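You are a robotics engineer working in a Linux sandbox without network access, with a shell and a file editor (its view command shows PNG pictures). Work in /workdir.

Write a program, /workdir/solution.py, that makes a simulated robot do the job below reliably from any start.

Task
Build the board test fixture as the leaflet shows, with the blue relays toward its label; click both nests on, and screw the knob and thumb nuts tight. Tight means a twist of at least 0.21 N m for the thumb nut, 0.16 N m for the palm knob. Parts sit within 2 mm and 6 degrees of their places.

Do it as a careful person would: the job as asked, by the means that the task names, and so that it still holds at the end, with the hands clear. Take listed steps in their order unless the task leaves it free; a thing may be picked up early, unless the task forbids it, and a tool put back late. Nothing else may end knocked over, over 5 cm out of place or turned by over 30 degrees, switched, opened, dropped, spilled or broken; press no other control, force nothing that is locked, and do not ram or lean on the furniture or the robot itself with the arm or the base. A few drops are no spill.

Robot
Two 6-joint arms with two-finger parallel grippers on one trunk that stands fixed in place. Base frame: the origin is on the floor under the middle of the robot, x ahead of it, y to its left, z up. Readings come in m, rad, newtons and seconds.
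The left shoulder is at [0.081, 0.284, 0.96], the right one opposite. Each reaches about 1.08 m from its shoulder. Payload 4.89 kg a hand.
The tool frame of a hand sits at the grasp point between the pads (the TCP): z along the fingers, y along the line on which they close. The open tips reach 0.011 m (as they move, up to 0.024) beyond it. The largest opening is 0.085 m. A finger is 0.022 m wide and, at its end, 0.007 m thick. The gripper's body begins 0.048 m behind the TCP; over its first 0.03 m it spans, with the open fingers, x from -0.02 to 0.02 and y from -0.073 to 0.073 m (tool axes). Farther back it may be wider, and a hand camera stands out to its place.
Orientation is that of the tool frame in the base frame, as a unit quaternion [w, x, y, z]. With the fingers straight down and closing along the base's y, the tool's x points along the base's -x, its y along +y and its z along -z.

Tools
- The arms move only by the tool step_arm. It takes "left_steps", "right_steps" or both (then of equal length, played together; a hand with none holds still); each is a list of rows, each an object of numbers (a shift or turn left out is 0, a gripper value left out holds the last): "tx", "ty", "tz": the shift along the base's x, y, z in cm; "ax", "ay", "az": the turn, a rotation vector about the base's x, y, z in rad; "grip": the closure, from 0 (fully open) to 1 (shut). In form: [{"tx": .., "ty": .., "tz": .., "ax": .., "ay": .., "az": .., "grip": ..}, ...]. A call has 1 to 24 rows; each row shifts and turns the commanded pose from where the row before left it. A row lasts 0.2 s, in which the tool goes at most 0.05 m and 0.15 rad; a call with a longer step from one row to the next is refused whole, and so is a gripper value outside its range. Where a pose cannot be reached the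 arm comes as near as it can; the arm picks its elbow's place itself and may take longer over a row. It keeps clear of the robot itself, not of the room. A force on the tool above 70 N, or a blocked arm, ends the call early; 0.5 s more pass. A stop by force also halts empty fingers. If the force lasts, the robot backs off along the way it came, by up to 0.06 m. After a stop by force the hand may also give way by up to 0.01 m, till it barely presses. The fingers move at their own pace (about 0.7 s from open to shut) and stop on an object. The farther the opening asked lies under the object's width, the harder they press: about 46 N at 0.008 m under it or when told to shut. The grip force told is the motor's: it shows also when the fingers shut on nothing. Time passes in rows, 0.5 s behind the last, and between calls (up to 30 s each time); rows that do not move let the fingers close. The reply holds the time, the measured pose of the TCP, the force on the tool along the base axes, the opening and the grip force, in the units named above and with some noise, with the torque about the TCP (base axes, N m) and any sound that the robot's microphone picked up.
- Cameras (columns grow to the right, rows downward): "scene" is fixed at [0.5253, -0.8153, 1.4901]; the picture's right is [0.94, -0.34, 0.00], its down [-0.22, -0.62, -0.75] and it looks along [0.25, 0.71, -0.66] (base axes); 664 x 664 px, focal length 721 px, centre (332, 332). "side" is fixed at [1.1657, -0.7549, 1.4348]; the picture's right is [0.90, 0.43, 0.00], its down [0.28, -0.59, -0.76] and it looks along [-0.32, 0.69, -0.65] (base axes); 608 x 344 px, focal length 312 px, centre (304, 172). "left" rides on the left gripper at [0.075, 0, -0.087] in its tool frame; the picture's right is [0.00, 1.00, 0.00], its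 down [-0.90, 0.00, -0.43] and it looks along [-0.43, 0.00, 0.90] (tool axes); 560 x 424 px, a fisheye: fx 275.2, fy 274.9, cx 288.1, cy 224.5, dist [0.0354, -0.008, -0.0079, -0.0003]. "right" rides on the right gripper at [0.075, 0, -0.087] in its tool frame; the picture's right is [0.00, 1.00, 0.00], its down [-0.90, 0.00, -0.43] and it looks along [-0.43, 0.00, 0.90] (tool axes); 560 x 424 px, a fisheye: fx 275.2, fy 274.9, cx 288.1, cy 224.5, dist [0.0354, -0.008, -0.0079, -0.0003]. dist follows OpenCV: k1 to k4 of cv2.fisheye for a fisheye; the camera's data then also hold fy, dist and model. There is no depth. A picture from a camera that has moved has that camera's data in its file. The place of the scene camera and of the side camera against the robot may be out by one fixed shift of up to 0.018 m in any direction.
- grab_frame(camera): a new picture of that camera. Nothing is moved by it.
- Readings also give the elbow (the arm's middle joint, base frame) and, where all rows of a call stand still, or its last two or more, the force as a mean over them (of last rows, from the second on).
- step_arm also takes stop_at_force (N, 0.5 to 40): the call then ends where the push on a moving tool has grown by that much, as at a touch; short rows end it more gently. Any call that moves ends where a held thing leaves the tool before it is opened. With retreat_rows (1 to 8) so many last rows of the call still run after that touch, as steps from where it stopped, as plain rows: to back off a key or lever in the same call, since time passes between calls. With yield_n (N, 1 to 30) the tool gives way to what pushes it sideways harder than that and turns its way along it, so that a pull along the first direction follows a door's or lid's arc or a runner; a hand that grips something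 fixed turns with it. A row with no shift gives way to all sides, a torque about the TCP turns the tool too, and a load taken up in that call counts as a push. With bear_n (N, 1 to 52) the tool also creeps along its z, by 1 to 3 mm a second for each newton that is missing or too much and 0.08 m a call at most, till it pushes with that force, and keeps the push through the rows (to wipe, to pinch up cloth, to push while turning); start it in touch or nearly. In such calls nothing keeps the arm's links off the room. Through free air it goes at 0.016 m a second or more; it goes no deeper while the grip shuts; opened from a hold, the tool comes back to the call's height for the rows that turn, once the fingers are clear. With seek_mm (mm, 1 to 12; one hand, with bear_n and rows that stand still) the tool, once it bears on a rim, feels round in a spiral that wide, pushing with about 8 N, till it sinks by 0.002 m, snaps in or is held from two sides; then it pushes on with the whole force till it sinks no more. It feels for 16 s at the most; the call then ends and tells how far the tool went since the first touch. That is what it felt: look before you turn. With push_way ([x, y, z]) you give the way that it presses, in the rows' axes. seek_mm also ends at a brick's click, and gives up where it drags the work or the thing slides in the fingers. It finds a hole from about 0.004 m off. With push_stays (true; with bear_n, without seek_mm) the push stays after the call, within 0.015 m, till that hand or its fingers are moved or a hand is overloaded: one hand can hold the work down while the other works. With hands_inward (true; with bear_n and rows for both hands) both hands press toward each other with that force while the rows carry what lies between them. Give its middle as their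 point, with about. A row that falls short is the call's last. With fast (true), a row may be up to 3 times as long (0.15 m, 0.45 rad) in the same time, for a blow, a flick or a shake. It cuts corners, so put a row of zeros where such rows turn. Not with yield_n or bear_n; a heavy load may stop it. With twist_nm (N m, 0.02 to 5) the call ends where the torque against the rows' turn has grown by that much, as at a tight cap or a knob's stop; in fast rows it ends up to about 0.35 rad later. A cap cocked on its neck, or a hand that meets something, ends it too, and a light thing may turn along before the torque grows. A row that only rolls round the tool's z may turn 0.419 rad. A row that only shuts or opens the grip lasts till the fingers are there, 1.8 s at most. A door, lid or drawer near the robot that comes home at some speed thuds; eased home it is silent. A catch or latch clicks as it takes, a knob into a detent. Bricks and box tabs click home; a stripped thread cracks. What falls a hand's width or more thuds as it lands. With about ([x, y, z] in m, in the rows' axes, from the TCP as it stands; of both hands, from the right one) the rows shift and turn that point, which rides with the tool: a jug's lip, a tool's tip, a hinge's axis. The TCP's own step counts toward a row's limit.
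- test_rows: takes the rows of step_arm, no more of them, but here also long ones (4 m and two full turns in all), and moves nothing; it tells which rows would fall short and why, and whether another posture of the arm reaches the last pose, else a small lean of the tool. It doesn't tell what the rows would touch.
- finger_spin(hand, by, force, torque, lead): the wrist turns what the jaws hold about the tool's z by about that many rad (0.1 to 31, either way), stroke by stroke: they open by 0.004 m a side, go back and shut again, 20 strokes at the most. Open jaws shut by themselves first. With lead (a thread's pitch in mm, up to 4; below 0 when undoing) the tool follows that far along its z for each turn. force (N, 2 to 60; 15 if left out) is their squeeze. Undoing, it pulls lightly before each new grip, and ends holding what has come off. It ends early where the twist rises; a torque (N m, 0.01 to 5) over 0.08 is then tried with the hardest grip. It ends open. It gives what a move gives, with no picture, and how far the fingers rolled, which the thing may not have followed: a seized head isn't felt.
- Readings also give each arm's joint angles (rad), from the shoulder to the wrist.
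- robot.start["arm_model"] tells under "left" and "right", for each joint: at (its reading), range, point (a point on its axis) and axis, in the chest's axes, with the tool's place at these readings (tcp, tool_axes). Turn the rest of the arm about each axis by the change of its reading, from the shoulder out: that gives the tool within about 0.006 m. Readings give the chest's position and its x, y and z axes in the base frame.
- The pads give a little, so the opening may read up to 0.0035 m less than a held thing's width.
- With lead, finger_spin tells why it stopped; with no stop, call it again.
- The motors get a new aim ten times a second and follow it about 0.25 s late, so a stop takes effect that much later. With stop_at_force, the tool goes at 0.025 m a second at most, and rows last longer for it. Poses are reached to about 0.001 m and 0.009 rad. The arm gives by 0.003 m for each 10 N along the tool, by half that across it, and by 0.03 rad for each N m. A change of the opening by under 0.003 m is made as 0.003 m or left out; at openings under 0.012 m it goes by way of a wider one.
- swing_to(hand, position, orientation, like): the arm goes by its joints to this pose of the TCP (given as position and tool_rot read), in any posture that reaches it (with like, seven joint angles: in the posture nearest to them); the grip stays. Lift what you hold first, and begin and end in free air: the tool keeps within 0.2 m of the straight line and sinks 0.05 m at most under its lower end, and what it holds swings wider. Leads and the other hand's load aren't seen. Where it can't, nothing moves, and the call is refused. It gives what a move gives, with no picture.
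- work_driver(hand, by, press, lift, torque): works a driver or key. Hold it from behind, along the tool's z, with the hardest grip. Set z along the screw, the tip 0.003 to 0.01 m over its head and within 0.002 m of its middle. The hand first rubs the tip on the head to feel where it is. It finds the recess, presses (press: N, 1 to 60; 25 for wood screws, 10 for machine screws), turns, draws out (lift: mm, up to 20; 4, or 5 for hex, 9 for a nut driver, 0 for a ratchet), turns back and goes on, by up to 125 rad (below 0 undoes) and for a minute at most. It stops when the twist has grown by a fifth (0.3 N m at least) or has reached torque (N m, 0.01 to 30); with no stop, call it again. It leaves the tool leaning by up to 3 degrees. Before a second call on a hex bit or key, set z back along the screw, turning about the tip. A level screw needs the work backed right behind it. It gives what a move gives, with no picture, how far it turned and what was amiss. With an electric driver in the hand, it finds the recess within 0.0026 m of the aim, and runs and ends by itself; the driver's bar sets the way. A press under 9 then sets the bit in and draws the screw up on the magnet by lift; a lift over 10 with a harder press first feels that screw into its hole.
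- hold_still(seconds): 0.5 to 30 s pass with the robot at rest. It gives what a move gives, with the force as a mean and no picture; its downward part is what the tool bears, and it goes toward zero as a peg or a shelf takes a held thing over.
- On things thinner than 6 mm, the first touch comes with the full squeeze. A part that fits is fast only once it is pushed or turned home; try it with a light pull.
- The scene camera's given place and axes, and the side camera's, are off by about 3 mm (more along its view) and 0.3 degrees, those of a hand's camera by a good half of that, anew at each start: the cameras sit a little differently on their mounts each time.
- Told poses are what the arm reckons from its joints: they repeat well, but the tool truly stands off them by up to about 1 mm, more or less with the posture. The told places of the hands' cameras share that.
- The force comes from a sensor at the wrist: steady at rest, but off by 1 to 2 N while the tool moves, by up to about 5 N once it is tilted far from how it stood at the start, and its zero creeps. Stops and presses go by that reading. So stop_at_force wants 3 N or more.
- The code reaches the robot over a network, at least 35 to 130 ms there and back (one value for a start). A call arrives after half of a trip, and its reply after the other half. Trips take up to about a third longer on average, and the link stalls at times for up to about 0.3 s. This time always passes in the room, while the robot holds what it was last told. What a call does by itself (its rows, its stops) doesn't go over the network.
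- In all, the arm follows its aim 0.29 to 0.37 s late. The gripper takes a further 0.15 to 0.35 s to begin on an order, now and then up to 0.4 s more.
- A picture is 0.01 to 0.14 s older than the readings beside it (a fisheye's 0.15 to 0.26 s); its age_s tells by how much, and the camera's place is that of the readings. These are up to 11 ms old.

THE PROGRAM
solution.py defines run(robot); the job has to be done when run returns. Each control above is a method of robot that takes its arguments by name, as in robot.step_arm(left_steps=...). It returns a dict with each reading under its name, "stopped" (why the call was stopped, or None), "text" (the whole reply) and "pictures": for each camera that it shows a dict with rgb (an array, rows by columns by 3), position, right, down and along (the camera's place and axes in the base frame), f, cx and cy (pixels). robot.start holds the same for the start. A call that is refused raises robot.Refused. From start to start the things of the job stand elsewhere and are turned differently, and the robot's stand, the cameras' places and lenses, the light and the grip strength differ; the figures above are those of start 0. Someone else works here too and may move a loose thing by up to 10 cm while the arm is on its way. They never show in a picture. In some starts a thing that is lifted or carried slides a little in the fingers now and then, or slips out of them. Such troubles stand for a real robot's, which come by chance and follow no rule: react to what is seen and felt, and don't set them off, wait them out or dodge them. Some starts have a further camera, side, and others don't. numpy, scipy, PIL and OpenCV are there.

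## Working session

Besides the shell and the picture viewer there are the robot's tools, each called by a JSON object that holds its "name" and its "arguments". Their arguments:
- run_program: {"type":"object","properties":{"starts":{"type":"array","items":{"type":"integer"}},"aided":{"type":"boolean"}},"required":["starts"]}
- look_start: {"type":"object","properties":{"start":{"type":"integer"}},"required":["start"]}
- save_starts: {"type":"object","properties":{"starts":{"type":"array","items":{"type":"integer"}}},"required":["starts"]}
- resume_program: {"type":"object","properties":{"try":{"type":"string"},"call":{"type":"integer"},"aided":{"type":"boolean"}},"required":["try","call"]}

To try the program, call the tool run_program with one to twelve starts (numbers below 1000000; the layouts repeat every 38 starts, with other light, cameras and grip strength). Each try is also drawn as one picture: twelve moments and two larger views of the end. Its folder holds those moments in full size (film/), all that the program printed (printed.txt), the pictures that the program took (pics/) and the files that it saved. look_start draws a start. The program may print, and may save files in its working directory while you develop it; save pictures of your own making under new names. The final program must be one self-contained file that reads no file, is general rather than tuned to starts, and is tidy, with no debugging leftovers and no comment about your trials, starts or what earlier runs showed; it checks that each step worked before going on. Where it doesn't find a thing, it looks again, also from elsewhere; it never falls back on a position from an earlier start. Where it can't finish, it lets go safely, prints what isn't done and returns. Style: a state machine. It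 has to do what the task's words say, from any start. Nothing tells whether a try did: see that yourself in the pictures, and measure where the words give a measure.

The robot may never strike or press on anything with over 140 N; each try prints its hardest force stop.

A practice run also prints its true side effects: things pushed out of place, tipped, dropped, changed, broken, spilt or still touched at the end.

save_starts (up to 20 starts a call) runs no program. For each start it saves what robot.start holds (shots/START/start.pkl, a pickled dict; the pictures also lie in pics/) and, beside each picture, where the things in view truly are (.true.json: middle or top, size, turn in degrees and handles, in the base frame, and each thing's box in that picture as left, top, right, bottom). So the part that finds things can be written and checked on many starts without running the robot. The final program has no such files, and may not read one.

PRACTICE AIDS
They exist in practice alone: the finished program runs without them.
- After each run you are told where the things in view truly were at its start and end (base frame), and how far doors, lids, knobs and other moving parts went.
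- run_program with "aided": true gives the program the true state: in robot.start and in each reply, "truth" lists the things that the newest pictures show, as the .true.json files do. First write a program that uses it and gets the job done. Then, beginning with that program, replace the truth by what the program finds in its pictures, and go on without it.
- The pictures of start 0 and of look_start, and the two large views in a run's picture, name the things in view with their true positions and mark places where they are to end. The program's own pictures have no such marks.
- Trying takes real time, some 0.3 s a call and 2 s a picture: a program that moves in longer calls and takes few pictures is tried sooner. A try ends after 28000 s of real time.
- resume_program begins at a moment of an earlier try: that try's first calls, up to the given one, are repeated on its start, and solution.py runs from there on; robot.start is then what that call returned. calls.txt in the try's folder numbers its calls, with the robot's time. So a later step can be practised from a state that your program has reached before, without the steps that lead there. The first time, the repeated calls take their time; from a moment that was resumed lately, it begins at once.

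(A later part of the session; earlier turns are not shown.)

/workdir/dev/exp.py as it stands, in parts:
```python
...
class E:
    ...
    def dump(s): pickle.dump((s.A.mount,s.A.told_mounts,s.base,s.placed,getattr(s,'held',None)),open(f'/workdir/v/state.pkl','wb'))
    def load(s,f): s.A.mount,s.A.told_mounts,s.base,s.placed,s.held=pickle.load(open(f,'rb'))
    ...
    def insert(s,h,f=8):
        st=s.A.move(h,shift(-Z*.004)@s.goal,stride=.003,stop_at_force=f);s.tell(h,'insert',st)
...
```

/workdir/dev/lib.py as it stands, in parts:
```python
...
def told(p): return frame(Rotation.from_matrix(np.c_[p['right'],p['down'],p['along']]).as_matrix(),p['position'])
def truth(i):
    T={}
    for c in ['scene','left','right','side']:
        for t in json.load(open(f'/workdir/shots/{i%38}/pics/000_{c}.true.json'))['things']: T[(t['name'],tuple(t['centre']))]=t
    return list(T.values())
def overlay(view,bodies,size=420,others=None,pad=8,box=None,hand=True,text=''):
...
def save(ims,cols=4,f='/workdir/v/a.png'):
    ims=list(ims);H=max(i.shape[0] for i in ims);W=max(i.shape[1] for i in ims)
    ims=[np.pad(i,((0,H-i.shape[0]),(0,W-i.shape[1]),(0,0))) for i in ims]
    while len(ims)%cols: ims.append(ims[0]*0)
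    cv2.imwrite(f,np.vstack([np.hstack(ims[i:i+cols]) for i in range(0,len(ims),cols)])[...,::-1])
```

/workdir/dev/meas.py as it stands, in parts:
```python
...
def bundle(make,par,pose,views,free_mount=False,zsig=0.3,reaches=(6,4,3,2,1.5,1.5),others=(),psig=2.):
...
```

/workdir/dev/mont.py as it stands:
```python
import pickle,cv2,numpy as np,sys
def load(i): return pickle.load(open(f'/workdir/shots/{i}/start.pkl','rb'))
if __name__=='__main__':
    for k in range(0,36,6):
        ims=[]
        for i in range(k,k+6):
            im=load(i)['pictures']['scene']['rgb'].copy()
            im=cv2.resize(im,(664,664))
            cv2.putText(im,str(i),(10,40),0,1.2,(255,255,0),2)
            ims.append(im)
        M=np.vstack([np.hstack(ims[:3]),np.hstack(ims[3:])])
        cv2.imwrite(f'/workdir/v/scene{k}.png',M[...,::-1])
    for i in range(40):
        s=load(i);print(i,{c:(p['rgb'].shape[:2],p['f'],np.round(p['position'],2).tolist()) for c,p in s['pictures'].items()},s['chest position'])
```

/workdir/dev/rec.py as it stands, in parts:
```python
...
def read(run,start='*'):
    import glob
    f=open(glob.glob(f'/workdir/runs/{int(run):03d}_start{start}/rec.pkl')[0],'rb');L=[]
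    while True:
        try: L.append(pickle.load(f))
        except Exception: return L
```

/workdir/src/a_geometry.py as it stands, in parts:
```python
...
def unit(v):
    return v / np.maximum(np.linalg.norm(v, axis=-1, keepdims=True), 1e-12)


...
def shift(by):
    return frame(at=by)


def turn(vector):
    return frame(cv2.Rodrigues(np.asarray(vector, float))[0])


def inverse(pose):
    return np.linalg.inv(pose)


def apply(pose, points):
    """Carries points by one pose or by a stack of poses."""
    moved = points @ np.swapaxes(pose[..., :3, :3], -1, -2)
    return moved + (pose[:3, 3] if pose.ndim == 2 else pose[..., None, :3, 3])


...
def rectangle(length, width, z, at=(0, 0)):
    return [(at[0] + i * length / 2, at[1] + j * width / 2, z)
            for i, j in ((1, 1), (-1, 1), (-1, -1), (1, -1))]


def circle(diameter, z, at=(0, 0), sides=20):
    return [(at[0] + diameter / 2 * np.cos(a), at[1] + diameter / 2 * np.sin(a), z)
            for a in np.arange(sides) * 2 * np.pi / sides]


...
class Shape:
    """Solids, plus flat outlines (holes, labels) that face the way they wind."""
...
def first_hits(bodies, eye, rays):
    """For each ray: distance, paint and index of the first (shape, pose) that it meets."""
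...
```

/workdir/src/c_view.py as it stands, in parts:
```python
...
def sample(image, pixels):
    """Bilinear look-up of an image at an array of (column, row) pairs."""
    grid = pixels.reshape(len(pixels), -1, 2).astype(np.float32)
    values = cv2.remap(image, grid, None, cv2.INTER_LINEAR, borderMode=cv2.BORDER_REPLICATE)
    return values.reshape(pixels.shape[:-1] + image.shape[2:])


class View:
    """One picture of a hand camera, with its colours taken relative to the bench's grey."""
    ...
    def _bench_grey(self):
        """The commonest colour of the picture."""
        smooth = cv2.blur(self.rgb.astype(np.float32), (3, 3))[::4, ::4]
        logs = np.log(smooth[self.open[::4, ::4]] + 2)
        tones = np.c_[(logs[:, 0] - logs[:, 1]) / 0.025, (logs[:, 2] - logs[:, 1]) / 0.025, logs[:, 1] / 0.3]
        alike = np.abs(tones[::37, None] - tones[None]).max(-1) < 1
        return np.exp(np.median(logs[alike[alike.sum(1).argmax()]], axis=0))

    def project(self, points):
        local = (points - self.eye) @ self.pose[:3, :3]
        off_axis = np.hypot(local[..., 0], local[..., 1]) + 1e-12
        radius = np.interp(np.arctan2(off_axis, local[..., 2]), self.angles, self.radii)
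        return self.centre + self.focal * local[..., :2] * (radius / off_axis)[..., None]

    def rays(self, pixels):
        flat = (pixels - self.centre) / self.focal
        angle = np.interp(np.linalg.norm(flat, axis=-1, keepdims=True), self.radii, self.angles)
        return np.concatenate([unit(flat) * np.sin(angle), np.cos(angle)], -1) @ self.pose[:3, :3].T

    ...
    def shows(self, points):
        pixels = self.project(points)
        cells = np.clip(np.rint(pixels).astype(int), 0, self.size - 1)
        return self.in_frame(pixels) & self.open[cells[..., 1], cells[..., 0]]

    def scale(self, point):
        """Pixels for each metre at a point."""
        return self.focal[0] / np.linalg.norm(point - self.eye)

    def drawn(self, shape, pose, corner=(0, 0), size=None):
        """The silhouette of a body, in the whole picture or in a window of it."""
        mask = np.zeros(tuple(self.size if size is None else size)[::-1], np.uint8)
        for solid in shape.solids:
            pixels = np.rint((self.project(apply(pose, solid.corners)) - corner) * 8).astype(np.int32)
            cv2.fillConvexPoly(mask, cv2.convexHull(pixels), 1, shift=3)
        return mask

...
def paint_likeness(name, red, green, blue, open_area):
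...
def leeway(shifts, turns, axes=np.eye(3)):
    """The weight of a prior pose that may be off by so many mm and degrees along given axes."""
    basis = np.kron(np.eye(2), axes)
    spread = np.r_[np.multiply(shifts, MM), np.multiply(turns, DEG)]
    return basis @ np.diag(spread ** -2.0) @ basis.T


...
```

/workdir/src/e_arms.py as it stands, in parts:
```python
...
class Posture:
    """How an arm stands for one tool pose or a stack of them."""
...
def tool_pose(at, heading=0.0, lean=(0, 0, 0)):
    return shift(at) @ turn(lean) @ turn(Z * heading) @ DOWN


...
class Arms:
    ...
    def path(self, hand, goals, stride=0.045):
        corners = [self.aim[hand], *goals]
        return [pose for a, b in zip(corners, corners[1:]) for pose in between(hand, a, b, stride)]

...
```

{"name": "run_program", "arguments": {"starts": [0], "aided": true}}

```text
start 0: the program ran to its end; ended at 16 s after 9 calls; force stops 0; side effects: none; picture: runs/015_start0/film.png
truly, at the start (base frame, m): fixture base middle [0.787, -0.049, 0.791], turned -16.0 degrees; relay board middle [0.826, -0.411, 0.748], turned 70.0 degrees; brass pillar middle [0.699, 0.334, 0.771], turned -49.0 degrees; brass pillar middle [0.786, 0.132, 0.76], turned -132.0 degrees; brass pillar middle [0.723, 0.098, 0.76], turned 93.0 degrees; brass pillar middle [0.638, 0.151, 0.76], turned 19.0 degrees; probe plate middle [0.961, -0.264, 0.764], turned -98.0 degrees; press plate middle [0.872, -0.251, 0.769], turned -98.0 degrees; probe block middle [0.633, 0.265, 0.749], turned 123.0 degrees; spring sleeve middle [0.759, 0.069, 0.755], turned -101.0 degrees; presser pin middle [0.816, 0.416, 0.756], turned -131.0 degrees; probe block middle [0.865, 0.432, 0.749], turned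 -3.0 degrees; spring sleeve middle [0.679, 0.184, 0.755], turned 175.0 degrees; presser pin middle [0.727, 0.194, 0.756], turned 142.0 degrees; board nest middle [0.71, 0.315, 0.745], turned -90.0 degrees; thumb nut middle [0.924, -0.415, 0.747], turned 111.0 degrees
truly, at the end (base frame, m): fixture base middle [0.759, -0.041, 0.791], turned -16.0 degrees; relay board middle [0.826, -0.411, 0.748], turned 70.0 degrees; brass pillar middle [0.699, 0.334, 0.771], turned -49.0 degrees; brass pillar middle [0.786, 0.132, 0.76], turned -132.0 degrees; brass pillar middle [0.723, 0.098, 0.76], turned 93.0 degrees; brass pillar middle [0.638, 0.151, 0.76], turned 19.0 degrees; probe plate middle [0.961, -0.264, 0.764], turned -98.0 degrees; press plate middle [0.872, -0.251, 0.769], turned -98.0 degrees; probe block middle [0.633, 0.265, 0.749], turned 123.0 degrees; spring sleeve middle [0.759, 0.069, 0.755], turned -101.0 degrees; presser pin middle [0.816, 0.416, 0.756], turned -131.0 degrees; probe block middle [0.865, 0.432, 0.749], turned -3.0 degrees; spring sleeve middle [0.679, 0.184, 0.755], turned 175.0 degrees; presser pin middle [0.727, 0.194, 0.756], turned 142.0 degrees; board nest middle [0.71, 0.315, 0.745], turned -90.0 degrees; thumb nut middle [0.924, -0.415, 0.747], turned 111.0 degrees
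[3] grip [-0.67  0.1  -0.3   0.    0.    0.13] F [-0.6  1.5  0.2] T [-0.11 -0.03 -0.02] w 0.0099 [] 
[4] drag [-1.77  0.2  -0.2  -0.24 -0.89  0.02] F [14.3 -2.   0.2] T [-0.13 -0.47  0.02] w 0.0099 [] 
[5] drag [-16.97   3.9   -0.6    0.02   0.11  -0.21] F [12.5 -4.9 -0.2] T [-0.07 -0.27 -0.03] w 0.0099 [] 
[6] drag [-22.87   6.2   -1.1    0.11  -0.02  -0.21] F [13.7 -5.2 -0.4] T [-0.15 -0.08  0.  ] w 0.0099 [] 
[7] drag [-31.17   9.4   -0.9    0.02   0.11   0.13] F [11.8 -4.2 -0.4] T [-0.1  -0.18 -0.01] w 0.0099 []
```

```bash
cd /workdir && python3 - <<'E'
import sys;sys.path.insert(0,'dev')
from lib import *
for i in range(38):
    T=truth(i);out=[]
    for t in T:
        if 'base' in t['name']: continue
        s=max(Posture(h,tool_pose((*t['centre'][:2],.78))).slack*1e3 for h in HANDS)
        if s<10:
            n=t['name'].split()[-1];angs={'plate':[90],'board':[0,90],'block':[0,90],'nest':[0,90],'pillar':[30,90,150]}.get(n,range(0,180,15))
            need=99
            for tilt in range(-60,61,5):
                for a in angs:
                    P=tool_pose((*t['centre'][:2],t['centre'][2]),(t['yaw']+a-90)*DEG)@turn(Y*tilt*DEG)@shift(-Z*.012)
                    if max(Posture(h,P).slack for h in HANDS)>.01: need=min(need,abs(tilt))
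            out.append((t['name'][:3]+n,int(s),need,int(t['yaw'])) if n=='plate' else (n,int(s),need))
    if out: print(i,out)
E
```

```text
0 [('proplate', 9, 5, -98)]
1 [('sleeve', 9, 0)]
4 [('pillar', -18, 10), ('proplate', 1, 15, -94), ('pin', -46, 15)]
5 [('pillar', -20, 10), ('pillar', -40, 15), ('sleeve', -26, 10)]
7 [('pillar', -12, 10)]
9 [('pin', -25, 10)]
15 [('board', -4, 5), ('pillar', -50, 20), ('pillar', -122, 40), ('pin', -29, 10), ('pin', -14, 10), ('nest', 6, 5)]
16 [('sleeve', 8, 5)]
18 [('nut', 8, 5)]
20 [('block', 1, 5), ('pin', -19, 10), ('block', -29, 15)]
21 [('pillar', -45, 15), ('sleeve', -67, 20), ('pin', -59, 20), ('pin', 9, 0)]
23 [('block', -76, 25), ('block', -21, 10), ('pin', -92, 30)]
24 [('pillar', -55, 20)]
25 [('pillar', -37, 15), ('proplate', -2, 99, -89), ('block', -27, 10), ('pin', -90, 25)]
28 [('block', -21, 10)]
29 [('pillar', -32, 15), ('nest', -22, 10)]
31 [('pillar', -25, 10)]
34 [('sleeve', 3, 5), ('nest', -63, 20)]
35 [('pin', -54, 15)]
36 [('block', -47, 20), ('block', -51, 20)]
```

```bash
cd /workdir
cat >> dev/lib.py <<'E'
def pics(run,start='*'):
    from rec import read
    out=[];last=None
    for i,(n,k,r) in enumerate(read(run,start)):
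        if n=='grab_frame': h=k['camera'];out.append((i,h,r['pictures'][h],last))
        else: last=r
    return out
def mounts(P):
    M={}
    for h in HANDS:
        O=[]
        for i,g,p,r in [x for x in P if x[1]==h and x[3][h+'_gripper_width']>.084][:5]:
            v=View(p,told(p)@inverse(MOUNT),MOUNT,r[h+'_gripper_width'])
            O.append((inverse(v.tool)@fit(*v.hand_body,[v],leeway((3,3,3),(.01,.01,.01)),6*MM,with_hand=False))[:3,3])
        M[h]=shift(-np.median(O,0))@MOUNT if O else MOUNT
    return M
def views(run,start='*',sel=None):
    P=pics(run,start);M=mounts(P);V=[]
    for i,h,p,r in P:
        if sel is None or i in sel:
            v=View(p,told(p)@inverse(MOUNT),M[h],r[h+'_gripper_width']);v.n=i;v.hand=h;V.append(v)
    return V
def at(x,y,yaw,z=BENCH): return shift((x,y,z))@turn(Z*yaw*DEG)
def mm(g): return np.r_[g[:3]*1e3,g[3:]/DEG]
E
python3 - <<'E'
import sys;sys.path.insert(0,'dev')
from lib import *
V=views(9)
print([(v.n,v.hand[0],*v._bench_grey().round().astype(int).tolist(),int(v.rgb[400:415,250:320].mean())) for v in V][:60:2])
for s in (1,2,7,10,14,15,17,23,35):
    V=views(5,s)
    for h in HANDS:
        G=np.array([v._bench_grey() for v in V if v.hand==h]);print(s,h[0],G[:,1].round().astype(int),(G[:,0]/G[:,1]*100).round().astype(int),(G[:,2]/G[:,1]*100).round().astype(int))
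E
```

```text
[(3, 'l', 131, 128, 120, 29), (7, 'l', 141, 139, 130, 34), (15, 'l', 181, 178, 168, 44), (28, 'l', 158, 155, 146, 38), (34, 'l', 159, 155, 146, 42), (42, 'l', 160, 157, 148, 39), (46, 'l', 168, 165, 156, 39), (61, 'l', 162, 159, 150, 43), (65, 'l', 168, 165, 155, 46), (73, 'l', 170, 167, 158, 36), (81, 'l', 163, 160, 151, 35), (87, 'l', 166, 163, 154, 45), (95, 'l', 171, 168, 158, 35), (99, 'l', 167, 164, 155, 28), (109, 'r', 156, 152, 141, 28), (113, 'r', 150, 146, 135, 26), (121, 'r', 154, 149, 136, 27), (128, 'r', 151, 146, 133, 28), (135, 'l', 175, 173, 163, 50), (143, 'l', 164, 162, 152, 32), (147, 'l', 176, 173, 163, 33), (156, 'l', 155, 153, 144, 41), (160, 'l', 185, 183, 172, 52), (168, 'l', 174, 171, 161, 28), (175, 'l', 176, 173, 163, 32)]
1 l [146 143 139 158 148 165 151 151] [101  99  99 100  98  98  99  98] [99 99 99 98 99 99 99 99]
1 r [148 168 159 152 143 139 157 174 171 151] [104 101 102 103 101 101 101 101 101 101] [99 99 99 99 99 98 98 99 99 98]
2 l [125 133 120 103 115 126 124 125] [102 101 100 100 100  99 100 100] [93 93 93 94 94 93 94 94]
2 r [120 131 119 128 109 115 146 135 134 133] [108 104 104 106 104 104 104 104 104 104] [91 91 91 92 91 91 91 92 91 91]
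7 l [135 117 120 115 112 112 134 133] [102 100 100 103  99 100 100 100] [97 98 98 99 98 98 98 98]
7 r [123 132 133 119 118 114 138 149 145 140] [102  99  99 102  99  99  99  99  98  99] [99 99 99 99 99 99 99 99 99 99]
10 l [106 112 101 105 104 105 111  92] [102 100 100 101 100 100 100 100] [100  99  99 100  99  99  99  99]
10 r [126 137 135 118 124 123 148 155 141 147] [100  97  97  99  97  97  97  97  97  97] [100 100 100 100 100  99 100 100 100  99]
14 l [147 121 118 121 125 122 120 121] [101 100 100 100 100 100 100 100] [98 98 98 98 98 98 98 98]
14 r [142 135 131 115 130 117 134 153 139 144] [103 102 102 103 102 102 102 102 102 102] [97 97 97 97 97 97 97 97 97 97]
15 l [117 126 132 113 113 125 117 127] [100  99  98 100  97  97  97  97] [99 99 99 99 99 99 99 99]
15 r [130 130 132 113 133 123 139 133 151 147] [100  98  98 100  97  97  97  97  97  97] [101 100 100 100 100 100 100 100 100 100]
17 l [152 127 137 131 138 129 138 140] [103 102 102 103 102 102 102 102] [94 94 94 93 94 94 94 94]
17 r [149 156 138 146 137 138 143 152 156 154] [99 97 97 98 97 97 97 97 97 97] [98 98 98 98 98 98 98 98 98 98]
23 l [ 98 100 111  90  99  98  94 102] [103 102 103 103 100 100 100 100] [99 99 97 99 99 99 99 99]
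23 r [121 118 108 114 109 111 111 107 115 110] [105 104 106 107 105 104 104 104 105 105] [97 97 97 97 97 97 97 97 97 97]
35 l [123 120 129 131 121 111 119 120] [99 97 97 99 97 97 97 97] [101 101 101 101 101 100 100 101]
35 r [129 150 144 134 132 141 145 149 145 144] [99 96 96 98 96 96 96 96 96 96] [102 101 101 101 101 101 101 101 101 101]
```

```bash
cd /workdir && cat > dev/gt.py <<'E'
from lib import *
SH={'fixture base':BASE,'relay board':BOARD,'brass pillar':PILLAR,'probe plate':PROBE_PLATE,'press plate':PRESS_PLATE,'probe block':BLOCK,'spring sleeve':SLEEVE,'presser pin':PIN,'board nest':NEST,'thumb nut':NUT}
def bodies(s,V):
    B=[]
    for t in truth(s):
        if t['tilt']>2: continue
        sh=SH[t['name']];p=at(*t['centre'][:2],t['yaw'],t['foot_top_z'][0])
        W=sorted([v for v in V if v.shows(p[:3,3])],key=lambda v:-v.scale(p[:3,3]))[:3]
        B.append((sh,fit(sh,p,W,leeway((1,1,.3),(.1,.1,1)),2*MM)))
    return B
if __name__=='__main__':
    D={}
    for s in (1,2,7,10,14,15,17,23,35):
        V=views(5,s)[8:];B=bodies(s,V)
        for v in V:
            m=np.zeros(v.open.shape,bool)
            for b in B:
                if v.shows(b[1][:3,3]) and v.scale(b[1][:3,3])>750: m|=v.drawn(*b)>0
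            r,c=np.nonzero(m&v.open)
            if not len(r): continue
            d,pa,o=first_hits(B,v.eye,v.rays(np.c_[c,r].astype(float)));col=cv2.GaussianBlur(v.colour,(0,0),.7)
            for k,b in enumerate(B):
              for n in set(pa[o==k]):
                if b[0] is BASE and n!='slate': continue
                q=np.zeros(m.shape,np.uint8);sel=(pa==n)&(o==k);q[r[sel],c[sel]]=1;q=cv2.erode(q,np.ones((4,4)))>0
                x=col[q];D.setdefault(n,[]).append(x[np.random.permutation(len(x))[:120]])
    D={k:np.vstack(v) for k,v in D.items()};pickle.dump(D,open('/workdir/v/paints.pkl','wb'))
E
python3 dev/gt.py && python3 - <<'E'
import sys;sys.path.insert(0,'dev')
from lib import *
D=pickle.load(open('v/paints.pkl','rb'))
for n,x in D.items():
    r,g,b=x.T;top=x.max(1)+.08;q=[2,10,50,90,98]
    print(n.ljust(7),'warm',np.percentile((r-g)/top,q),'yel',np.percentile((g-b)/top,q),'top',np.percentile(top,q),{m:round(float(paint_likeness(m,r,g,b,0).mean()),2) for m in list(D)+['cream'] if m!='metal' and paint_likeness(m,r,g,b,0).mean()>.03}.__repr__().replace('np.str_',''))
V=views(5,23);W=views(5,17)
save([v.rgb for v in (V[8],V[9],V[10],W[8],W[9],W[10],W[12],V[13],V[15])],3)
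E
```

```text
brass   warm [0.08 0.16 0.21 0.26 0.29] yel [0.17 0.3  0.44 0.48 0.51] top [0.61 0.7  0.84 1.2  1.75] {('brass'): 0.94, ('beige'): 0.48, 'cream': 0.05}
beige   warm [0.07 0.08 0.09 0.1  0.11] yel [0.16 0.17 0.19 0.21 0.23] top [0.8  1.14 1.52 1.75 1.83] {('brass'): 0.12, ('beige'): 0.97, ('white'): 0.18, 'cream': 0.98}
blue    warm [-0.32 -0.25 -0.18 -0.02  0.09] yel [-0.43 -0.42 -0.37 -0.06  0.13] top [0.43 0.58 1.08 1.42 1.61] {('blue'): 0.83, ('slate'): 0.06, ('black'): 0.06}
red     warm [0.49 0.55 0.62 0.67 0.72] yel [0.01 0.01 0.02 0.03 0.04] top [0.32 0.55 0.97 1.35 1.46] {('red'): 1.0}
green   warm [-0.61 -0.51 -0.39 -0.23 -0.13] yel [0.07 0.16 0.25 0.31 0.33] top [0.43 0.56 0.74 0.91 1.03] {('green'): 0.89, ('slate'): 0.82}
orange  warm [0.21 0.32 0.45 0.48 0.49] yel [0.1  0.16 0.22 0.25 0.29] top [0.48 0.95 1.36 1.64 1.77] {('orange'): 0.87, 'cream': 0.04}
white   warm [0.02 0.03 0.03 0.04 0.04] yel [0.03 0.03 0.04 0.05 0.06] top [0.85 1.06 1.64 1.8  1.89] {('white'): 0.77, 'cream': 0.37}
slate   warm [-0.07 -0.06 -0.05 -0.03 -0.02] yel [-0.08 -0.08 -0.06 -0.05 -0.04] top [0.46 0.66 0.8  0.99 1.07] {('slate'): 0.88, ('black'): 0.11}
metal   warm [0.   0.01 0.02 0.03 0.04] yel [-0.02 -0.01  0.02  0.03  0.04] top [0.87 1.15 1.36 1.95 2.13] {('white'): 0.63}
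black   warm [-0.02  0.    0.02  0.04  0.05] yel [-0.04 -0.02 -0.    0.01  0.03] top [0.18 0.31 0.45 0.6  0.65] {('black'): 0.89}
```

View /workdir/v/a.png

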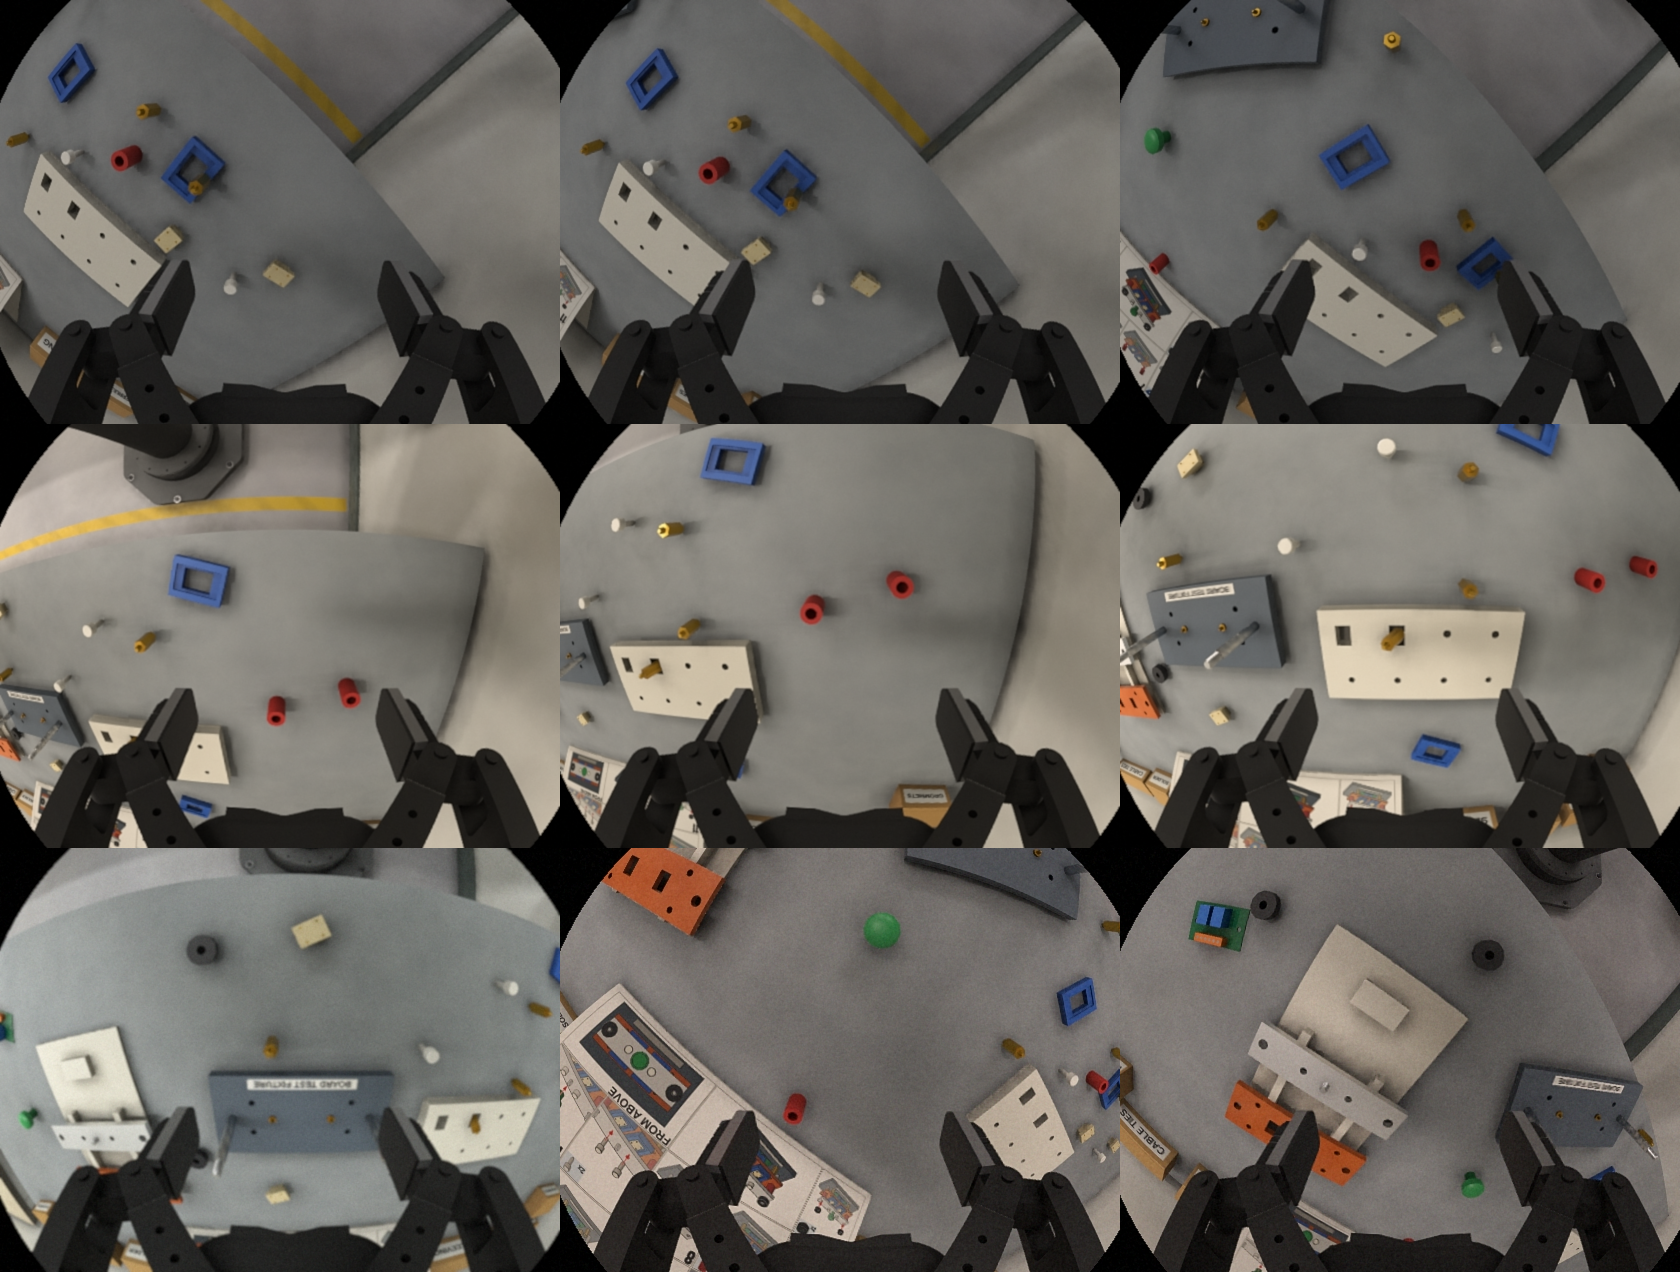

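```bash
cd /workdir && python3 - <<'E'
import sys;sys.path.insert(0,'dev')
from lib import *
from mont import load
p=load(0)['pictures']['scene'];T=told(p)
def ray(u,v): return T[:3,:3]@np.array([(u-p['cx'])/p['f'],(v-p['cy'])/p['f'],1])
def hit(u,v,z): r=ray(u,v);return T[:3,3]+r*(z-T[2,3])/r[2]
a,b=hit(418,227,.744),hit(527,373,.744);d=unit(b-a);r=ray(513,86);c=T[:3,3]+r*((a-T[:3,3])@d)/(r@d)
print(a*1e3,b*1e3,np.linalg.norm(b-a),(c-a)*1e3,np.linalg.norm(c-a),np.arctan2(d[1],d[0])/DEG,(hit(634,350,.744)-b)*1e3)
ims=[]
for s in (17,23,2):
    V=views(5,s);Xs,Ys=np.meshgrid(np.arange(1.4,.1,-.002),np.arange(.9,-1.,-.002),indexing='ij');P=np.stack([Xs,Ys,Xs*0+.745],-1)
    best=np.zeros(Xs.shape);im=np.zeros((*Xs.shape,3),np.uint8)
    for v in V[:8]:
        w=v.shows(P)/np.linalg.norm(P-v.eye,axis=-1);c=(sample(v.colour,v.project(P))*120).clip(0,255);im[w>best]=c[w>best];best=np.maximum(w,best)
    for x in np.arange(.2,1.4,.2): cv2.putText(im,'%.1f'%x,(0,int((1.4-x)/.002)),0,.4,(255,255,0))
    for y in np.arange(-.8,.9,.2): cv2.putText(im,'|%.1f'%y,(int((.9-y)/.002),12),0,.4,(255,255,0))
    ims.append(im)
ims.append(cv2.resize(np.hstack([load(i)['pictures']['scene']['rgb'][:600,:600] for i in (2,17)]),(950,475)))
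save(ims,2)
E
```

```text
[1063.82  207.47  744.  ] [1050.46 -201.14  744.  ] 0.4088259323915782 [152.54  -4.99 251.56] 0.29423639392368345 -91.87215944257943 [179.64 -11.62   0.  ]
```

View /workdir/v/a.png

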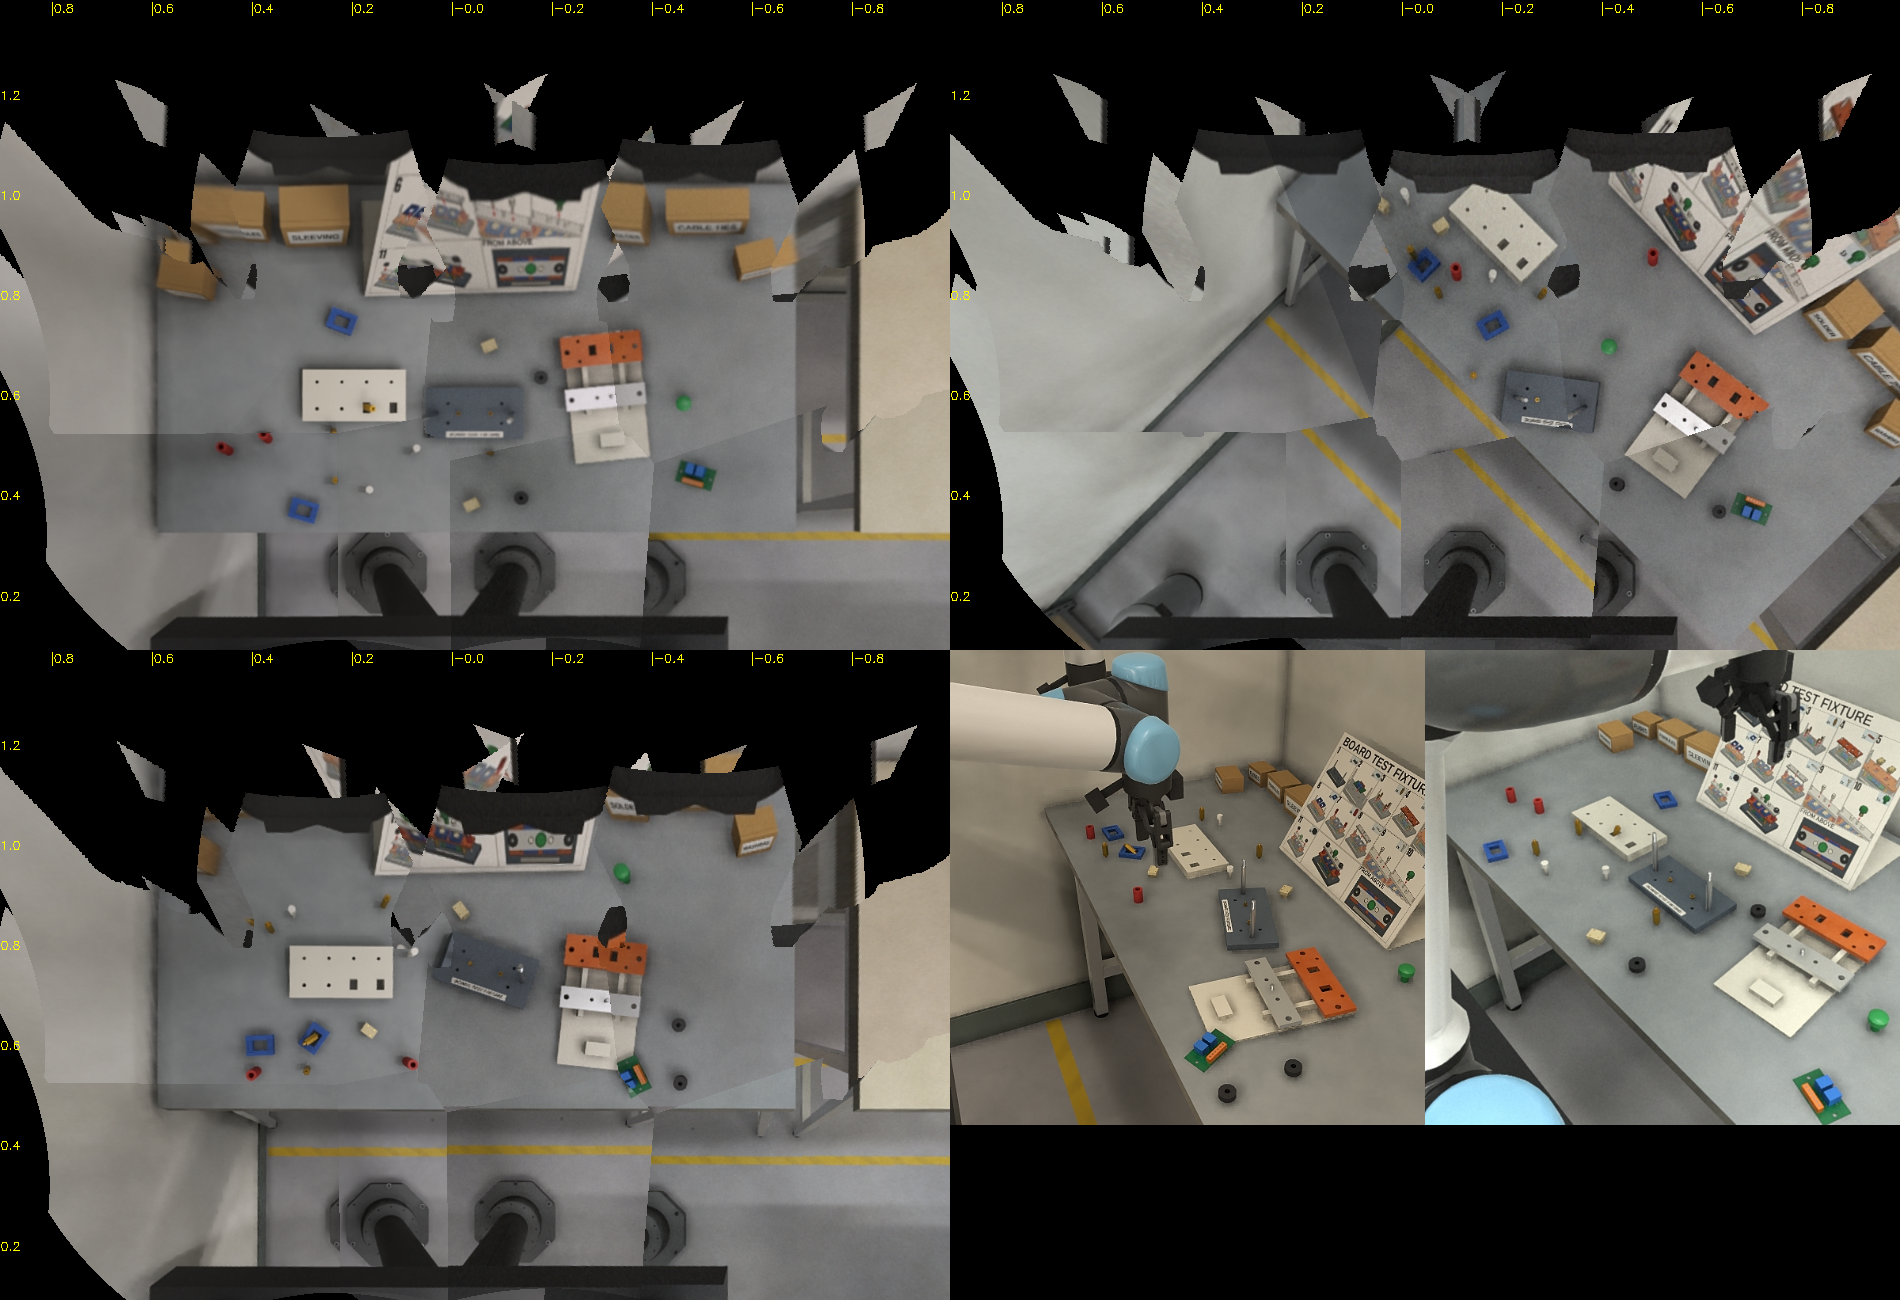

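```bash
cd /workdir && python3 - <<'E'
import sys;sys.path.insert(0,'dev')
from meas import *
import inspect
def df(f): return {k:v.default for k,v in inspect.signature(f).parameters.items()}
ims=[]
def rack(l=204,w=102,h=16,px=50,py=26,hd=7): return Shape([box('cream',l,w,0,h)],[circle(hd,h,(i*px,j*py)) for i in(-1.5,-.5,.5,1.5) for j in(1,-1) if not(i>0 and j<0)])
def tray(w=150,a=-220,b=35,t=4,rx=42,rw=9,ra=-122,pl=46,pw=24,py=-180,ph=18):
    return Shape([box('cream',w,b-a,0,t,(0,(a+b)/2)),box('cream',pl,pw,t,ph,(0,py))]+[box('cream',rw,b-ra,t,20,(i*rx,(ra+b)/2)) for i in(1,-1)]+[box('orange',170,58,20,28),box('white',170,40,20,28,(0,-90))])
V=views(5,17)
s,p,_=bundle(rack,df(rack),at(.6,.196,-90),[V[i] for i in(8,9,10,11,2)],reaches=(6,4,3,2,1.5),psig=6);ims+=[overlay(V[i],[(s,p)],400) for i in(9,11)]
for st,ids in((17,(12,14,15,16,17)),(23,(14,15,16,17))):
    V=views(5,st);t=[t for t in truth(st) if t['name']=='probe plate'][0];W=[V[i] for i in ids]
    s,p,_=bundle(tray,df(tray),at(*t['centre'][:2],t['yaw']),W,reaches=(4,3,2,1.5),psig=6);W.sort(key=lambda v:-v.shows(apply(p,s.corners)).mean()*v.scale(p[:3,3]));ims+=[overlay(W[0],[(s,p)],400)]
def nest(h=10.7,f=7,rl=26,rw=45,wl=21,ww=29): return Shape([box('blue',40,54,0,f)]+[box('blue',(40-rl)/2,54,f,h,(i*(40+rl)/4,0)) for i in(1,-1)]+[box('blue',40,(54-rw)/2,f,h,(0,i*(54+rw)/4)) for i in(1,-1)],[rectangle(wl,ww,f)])
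V=views(9,sel=range(28,38));print([v.n for v in V]);W=V[1:]
s,p,_=bundle(nest,df(nest),at(.642,.446,-19),W,reaches=(4,3,2,1.5,1.5));ims+=[overlay(v,[(s,p)],400) for v in W[1:]]
for v in (V[1],views(9,sel=[143])[0]):
    im=(v.rgb*1.5).clip(0,255).astype(np.uint8);e=cv2.Canny(v.open.astype(np.uint8)*255,10,20)>0;im[e]=(255,0,0);ims.append(im[224:,80:480] if v is not V[1] else im[224:,:400])
save(ims,4)
E
```

```text
rack mad 0.16 pose [606.06 194.87 740.31] [  0.04   0.01 -90.18] {'l': 200.43, 'w': 112.3, 'h': 17.15, 'px': 49.04, 'py': 26.31, 'hd': 5.29} 
tray mad 0.17 pose [ 699.74 -301.79  740.28] [ -0.13  -0.15 -84.29] {'w': 149.88, 'a': -219.69, 'b': 34.45, 't': 5.6, 'rx': 41.95, 'rw': 10.1, 'ra': -121.84, 'pl': 47.05, 'pw': 24.03, 'py': -182.18, 'ph': 15.93} 
tray mad 0.11 pose [ 624.85 -639.36  740.61] [  -0.07    0.07 -126.58] {'w': 149.59, 'a': -219.6, 'b': 31.22, 't': 5.21, 'rx': 42.3, 'rw': 8.96, 'ra': -121.71, 'pl': 47.95, 'pw': 24.3, 'py': -181.21, 'ph': 15.56} 
[28, 32, 34, 36]
nest mad 0.20 pose [642.83 445.64 740.04] [  0.01   0.03 -18.6 ] {'h': 10.4, 'f': 7.97, 'rl': 25.72, 'rw': 45.97, 'wl': 20.73, 'ww': 28.87} 
```

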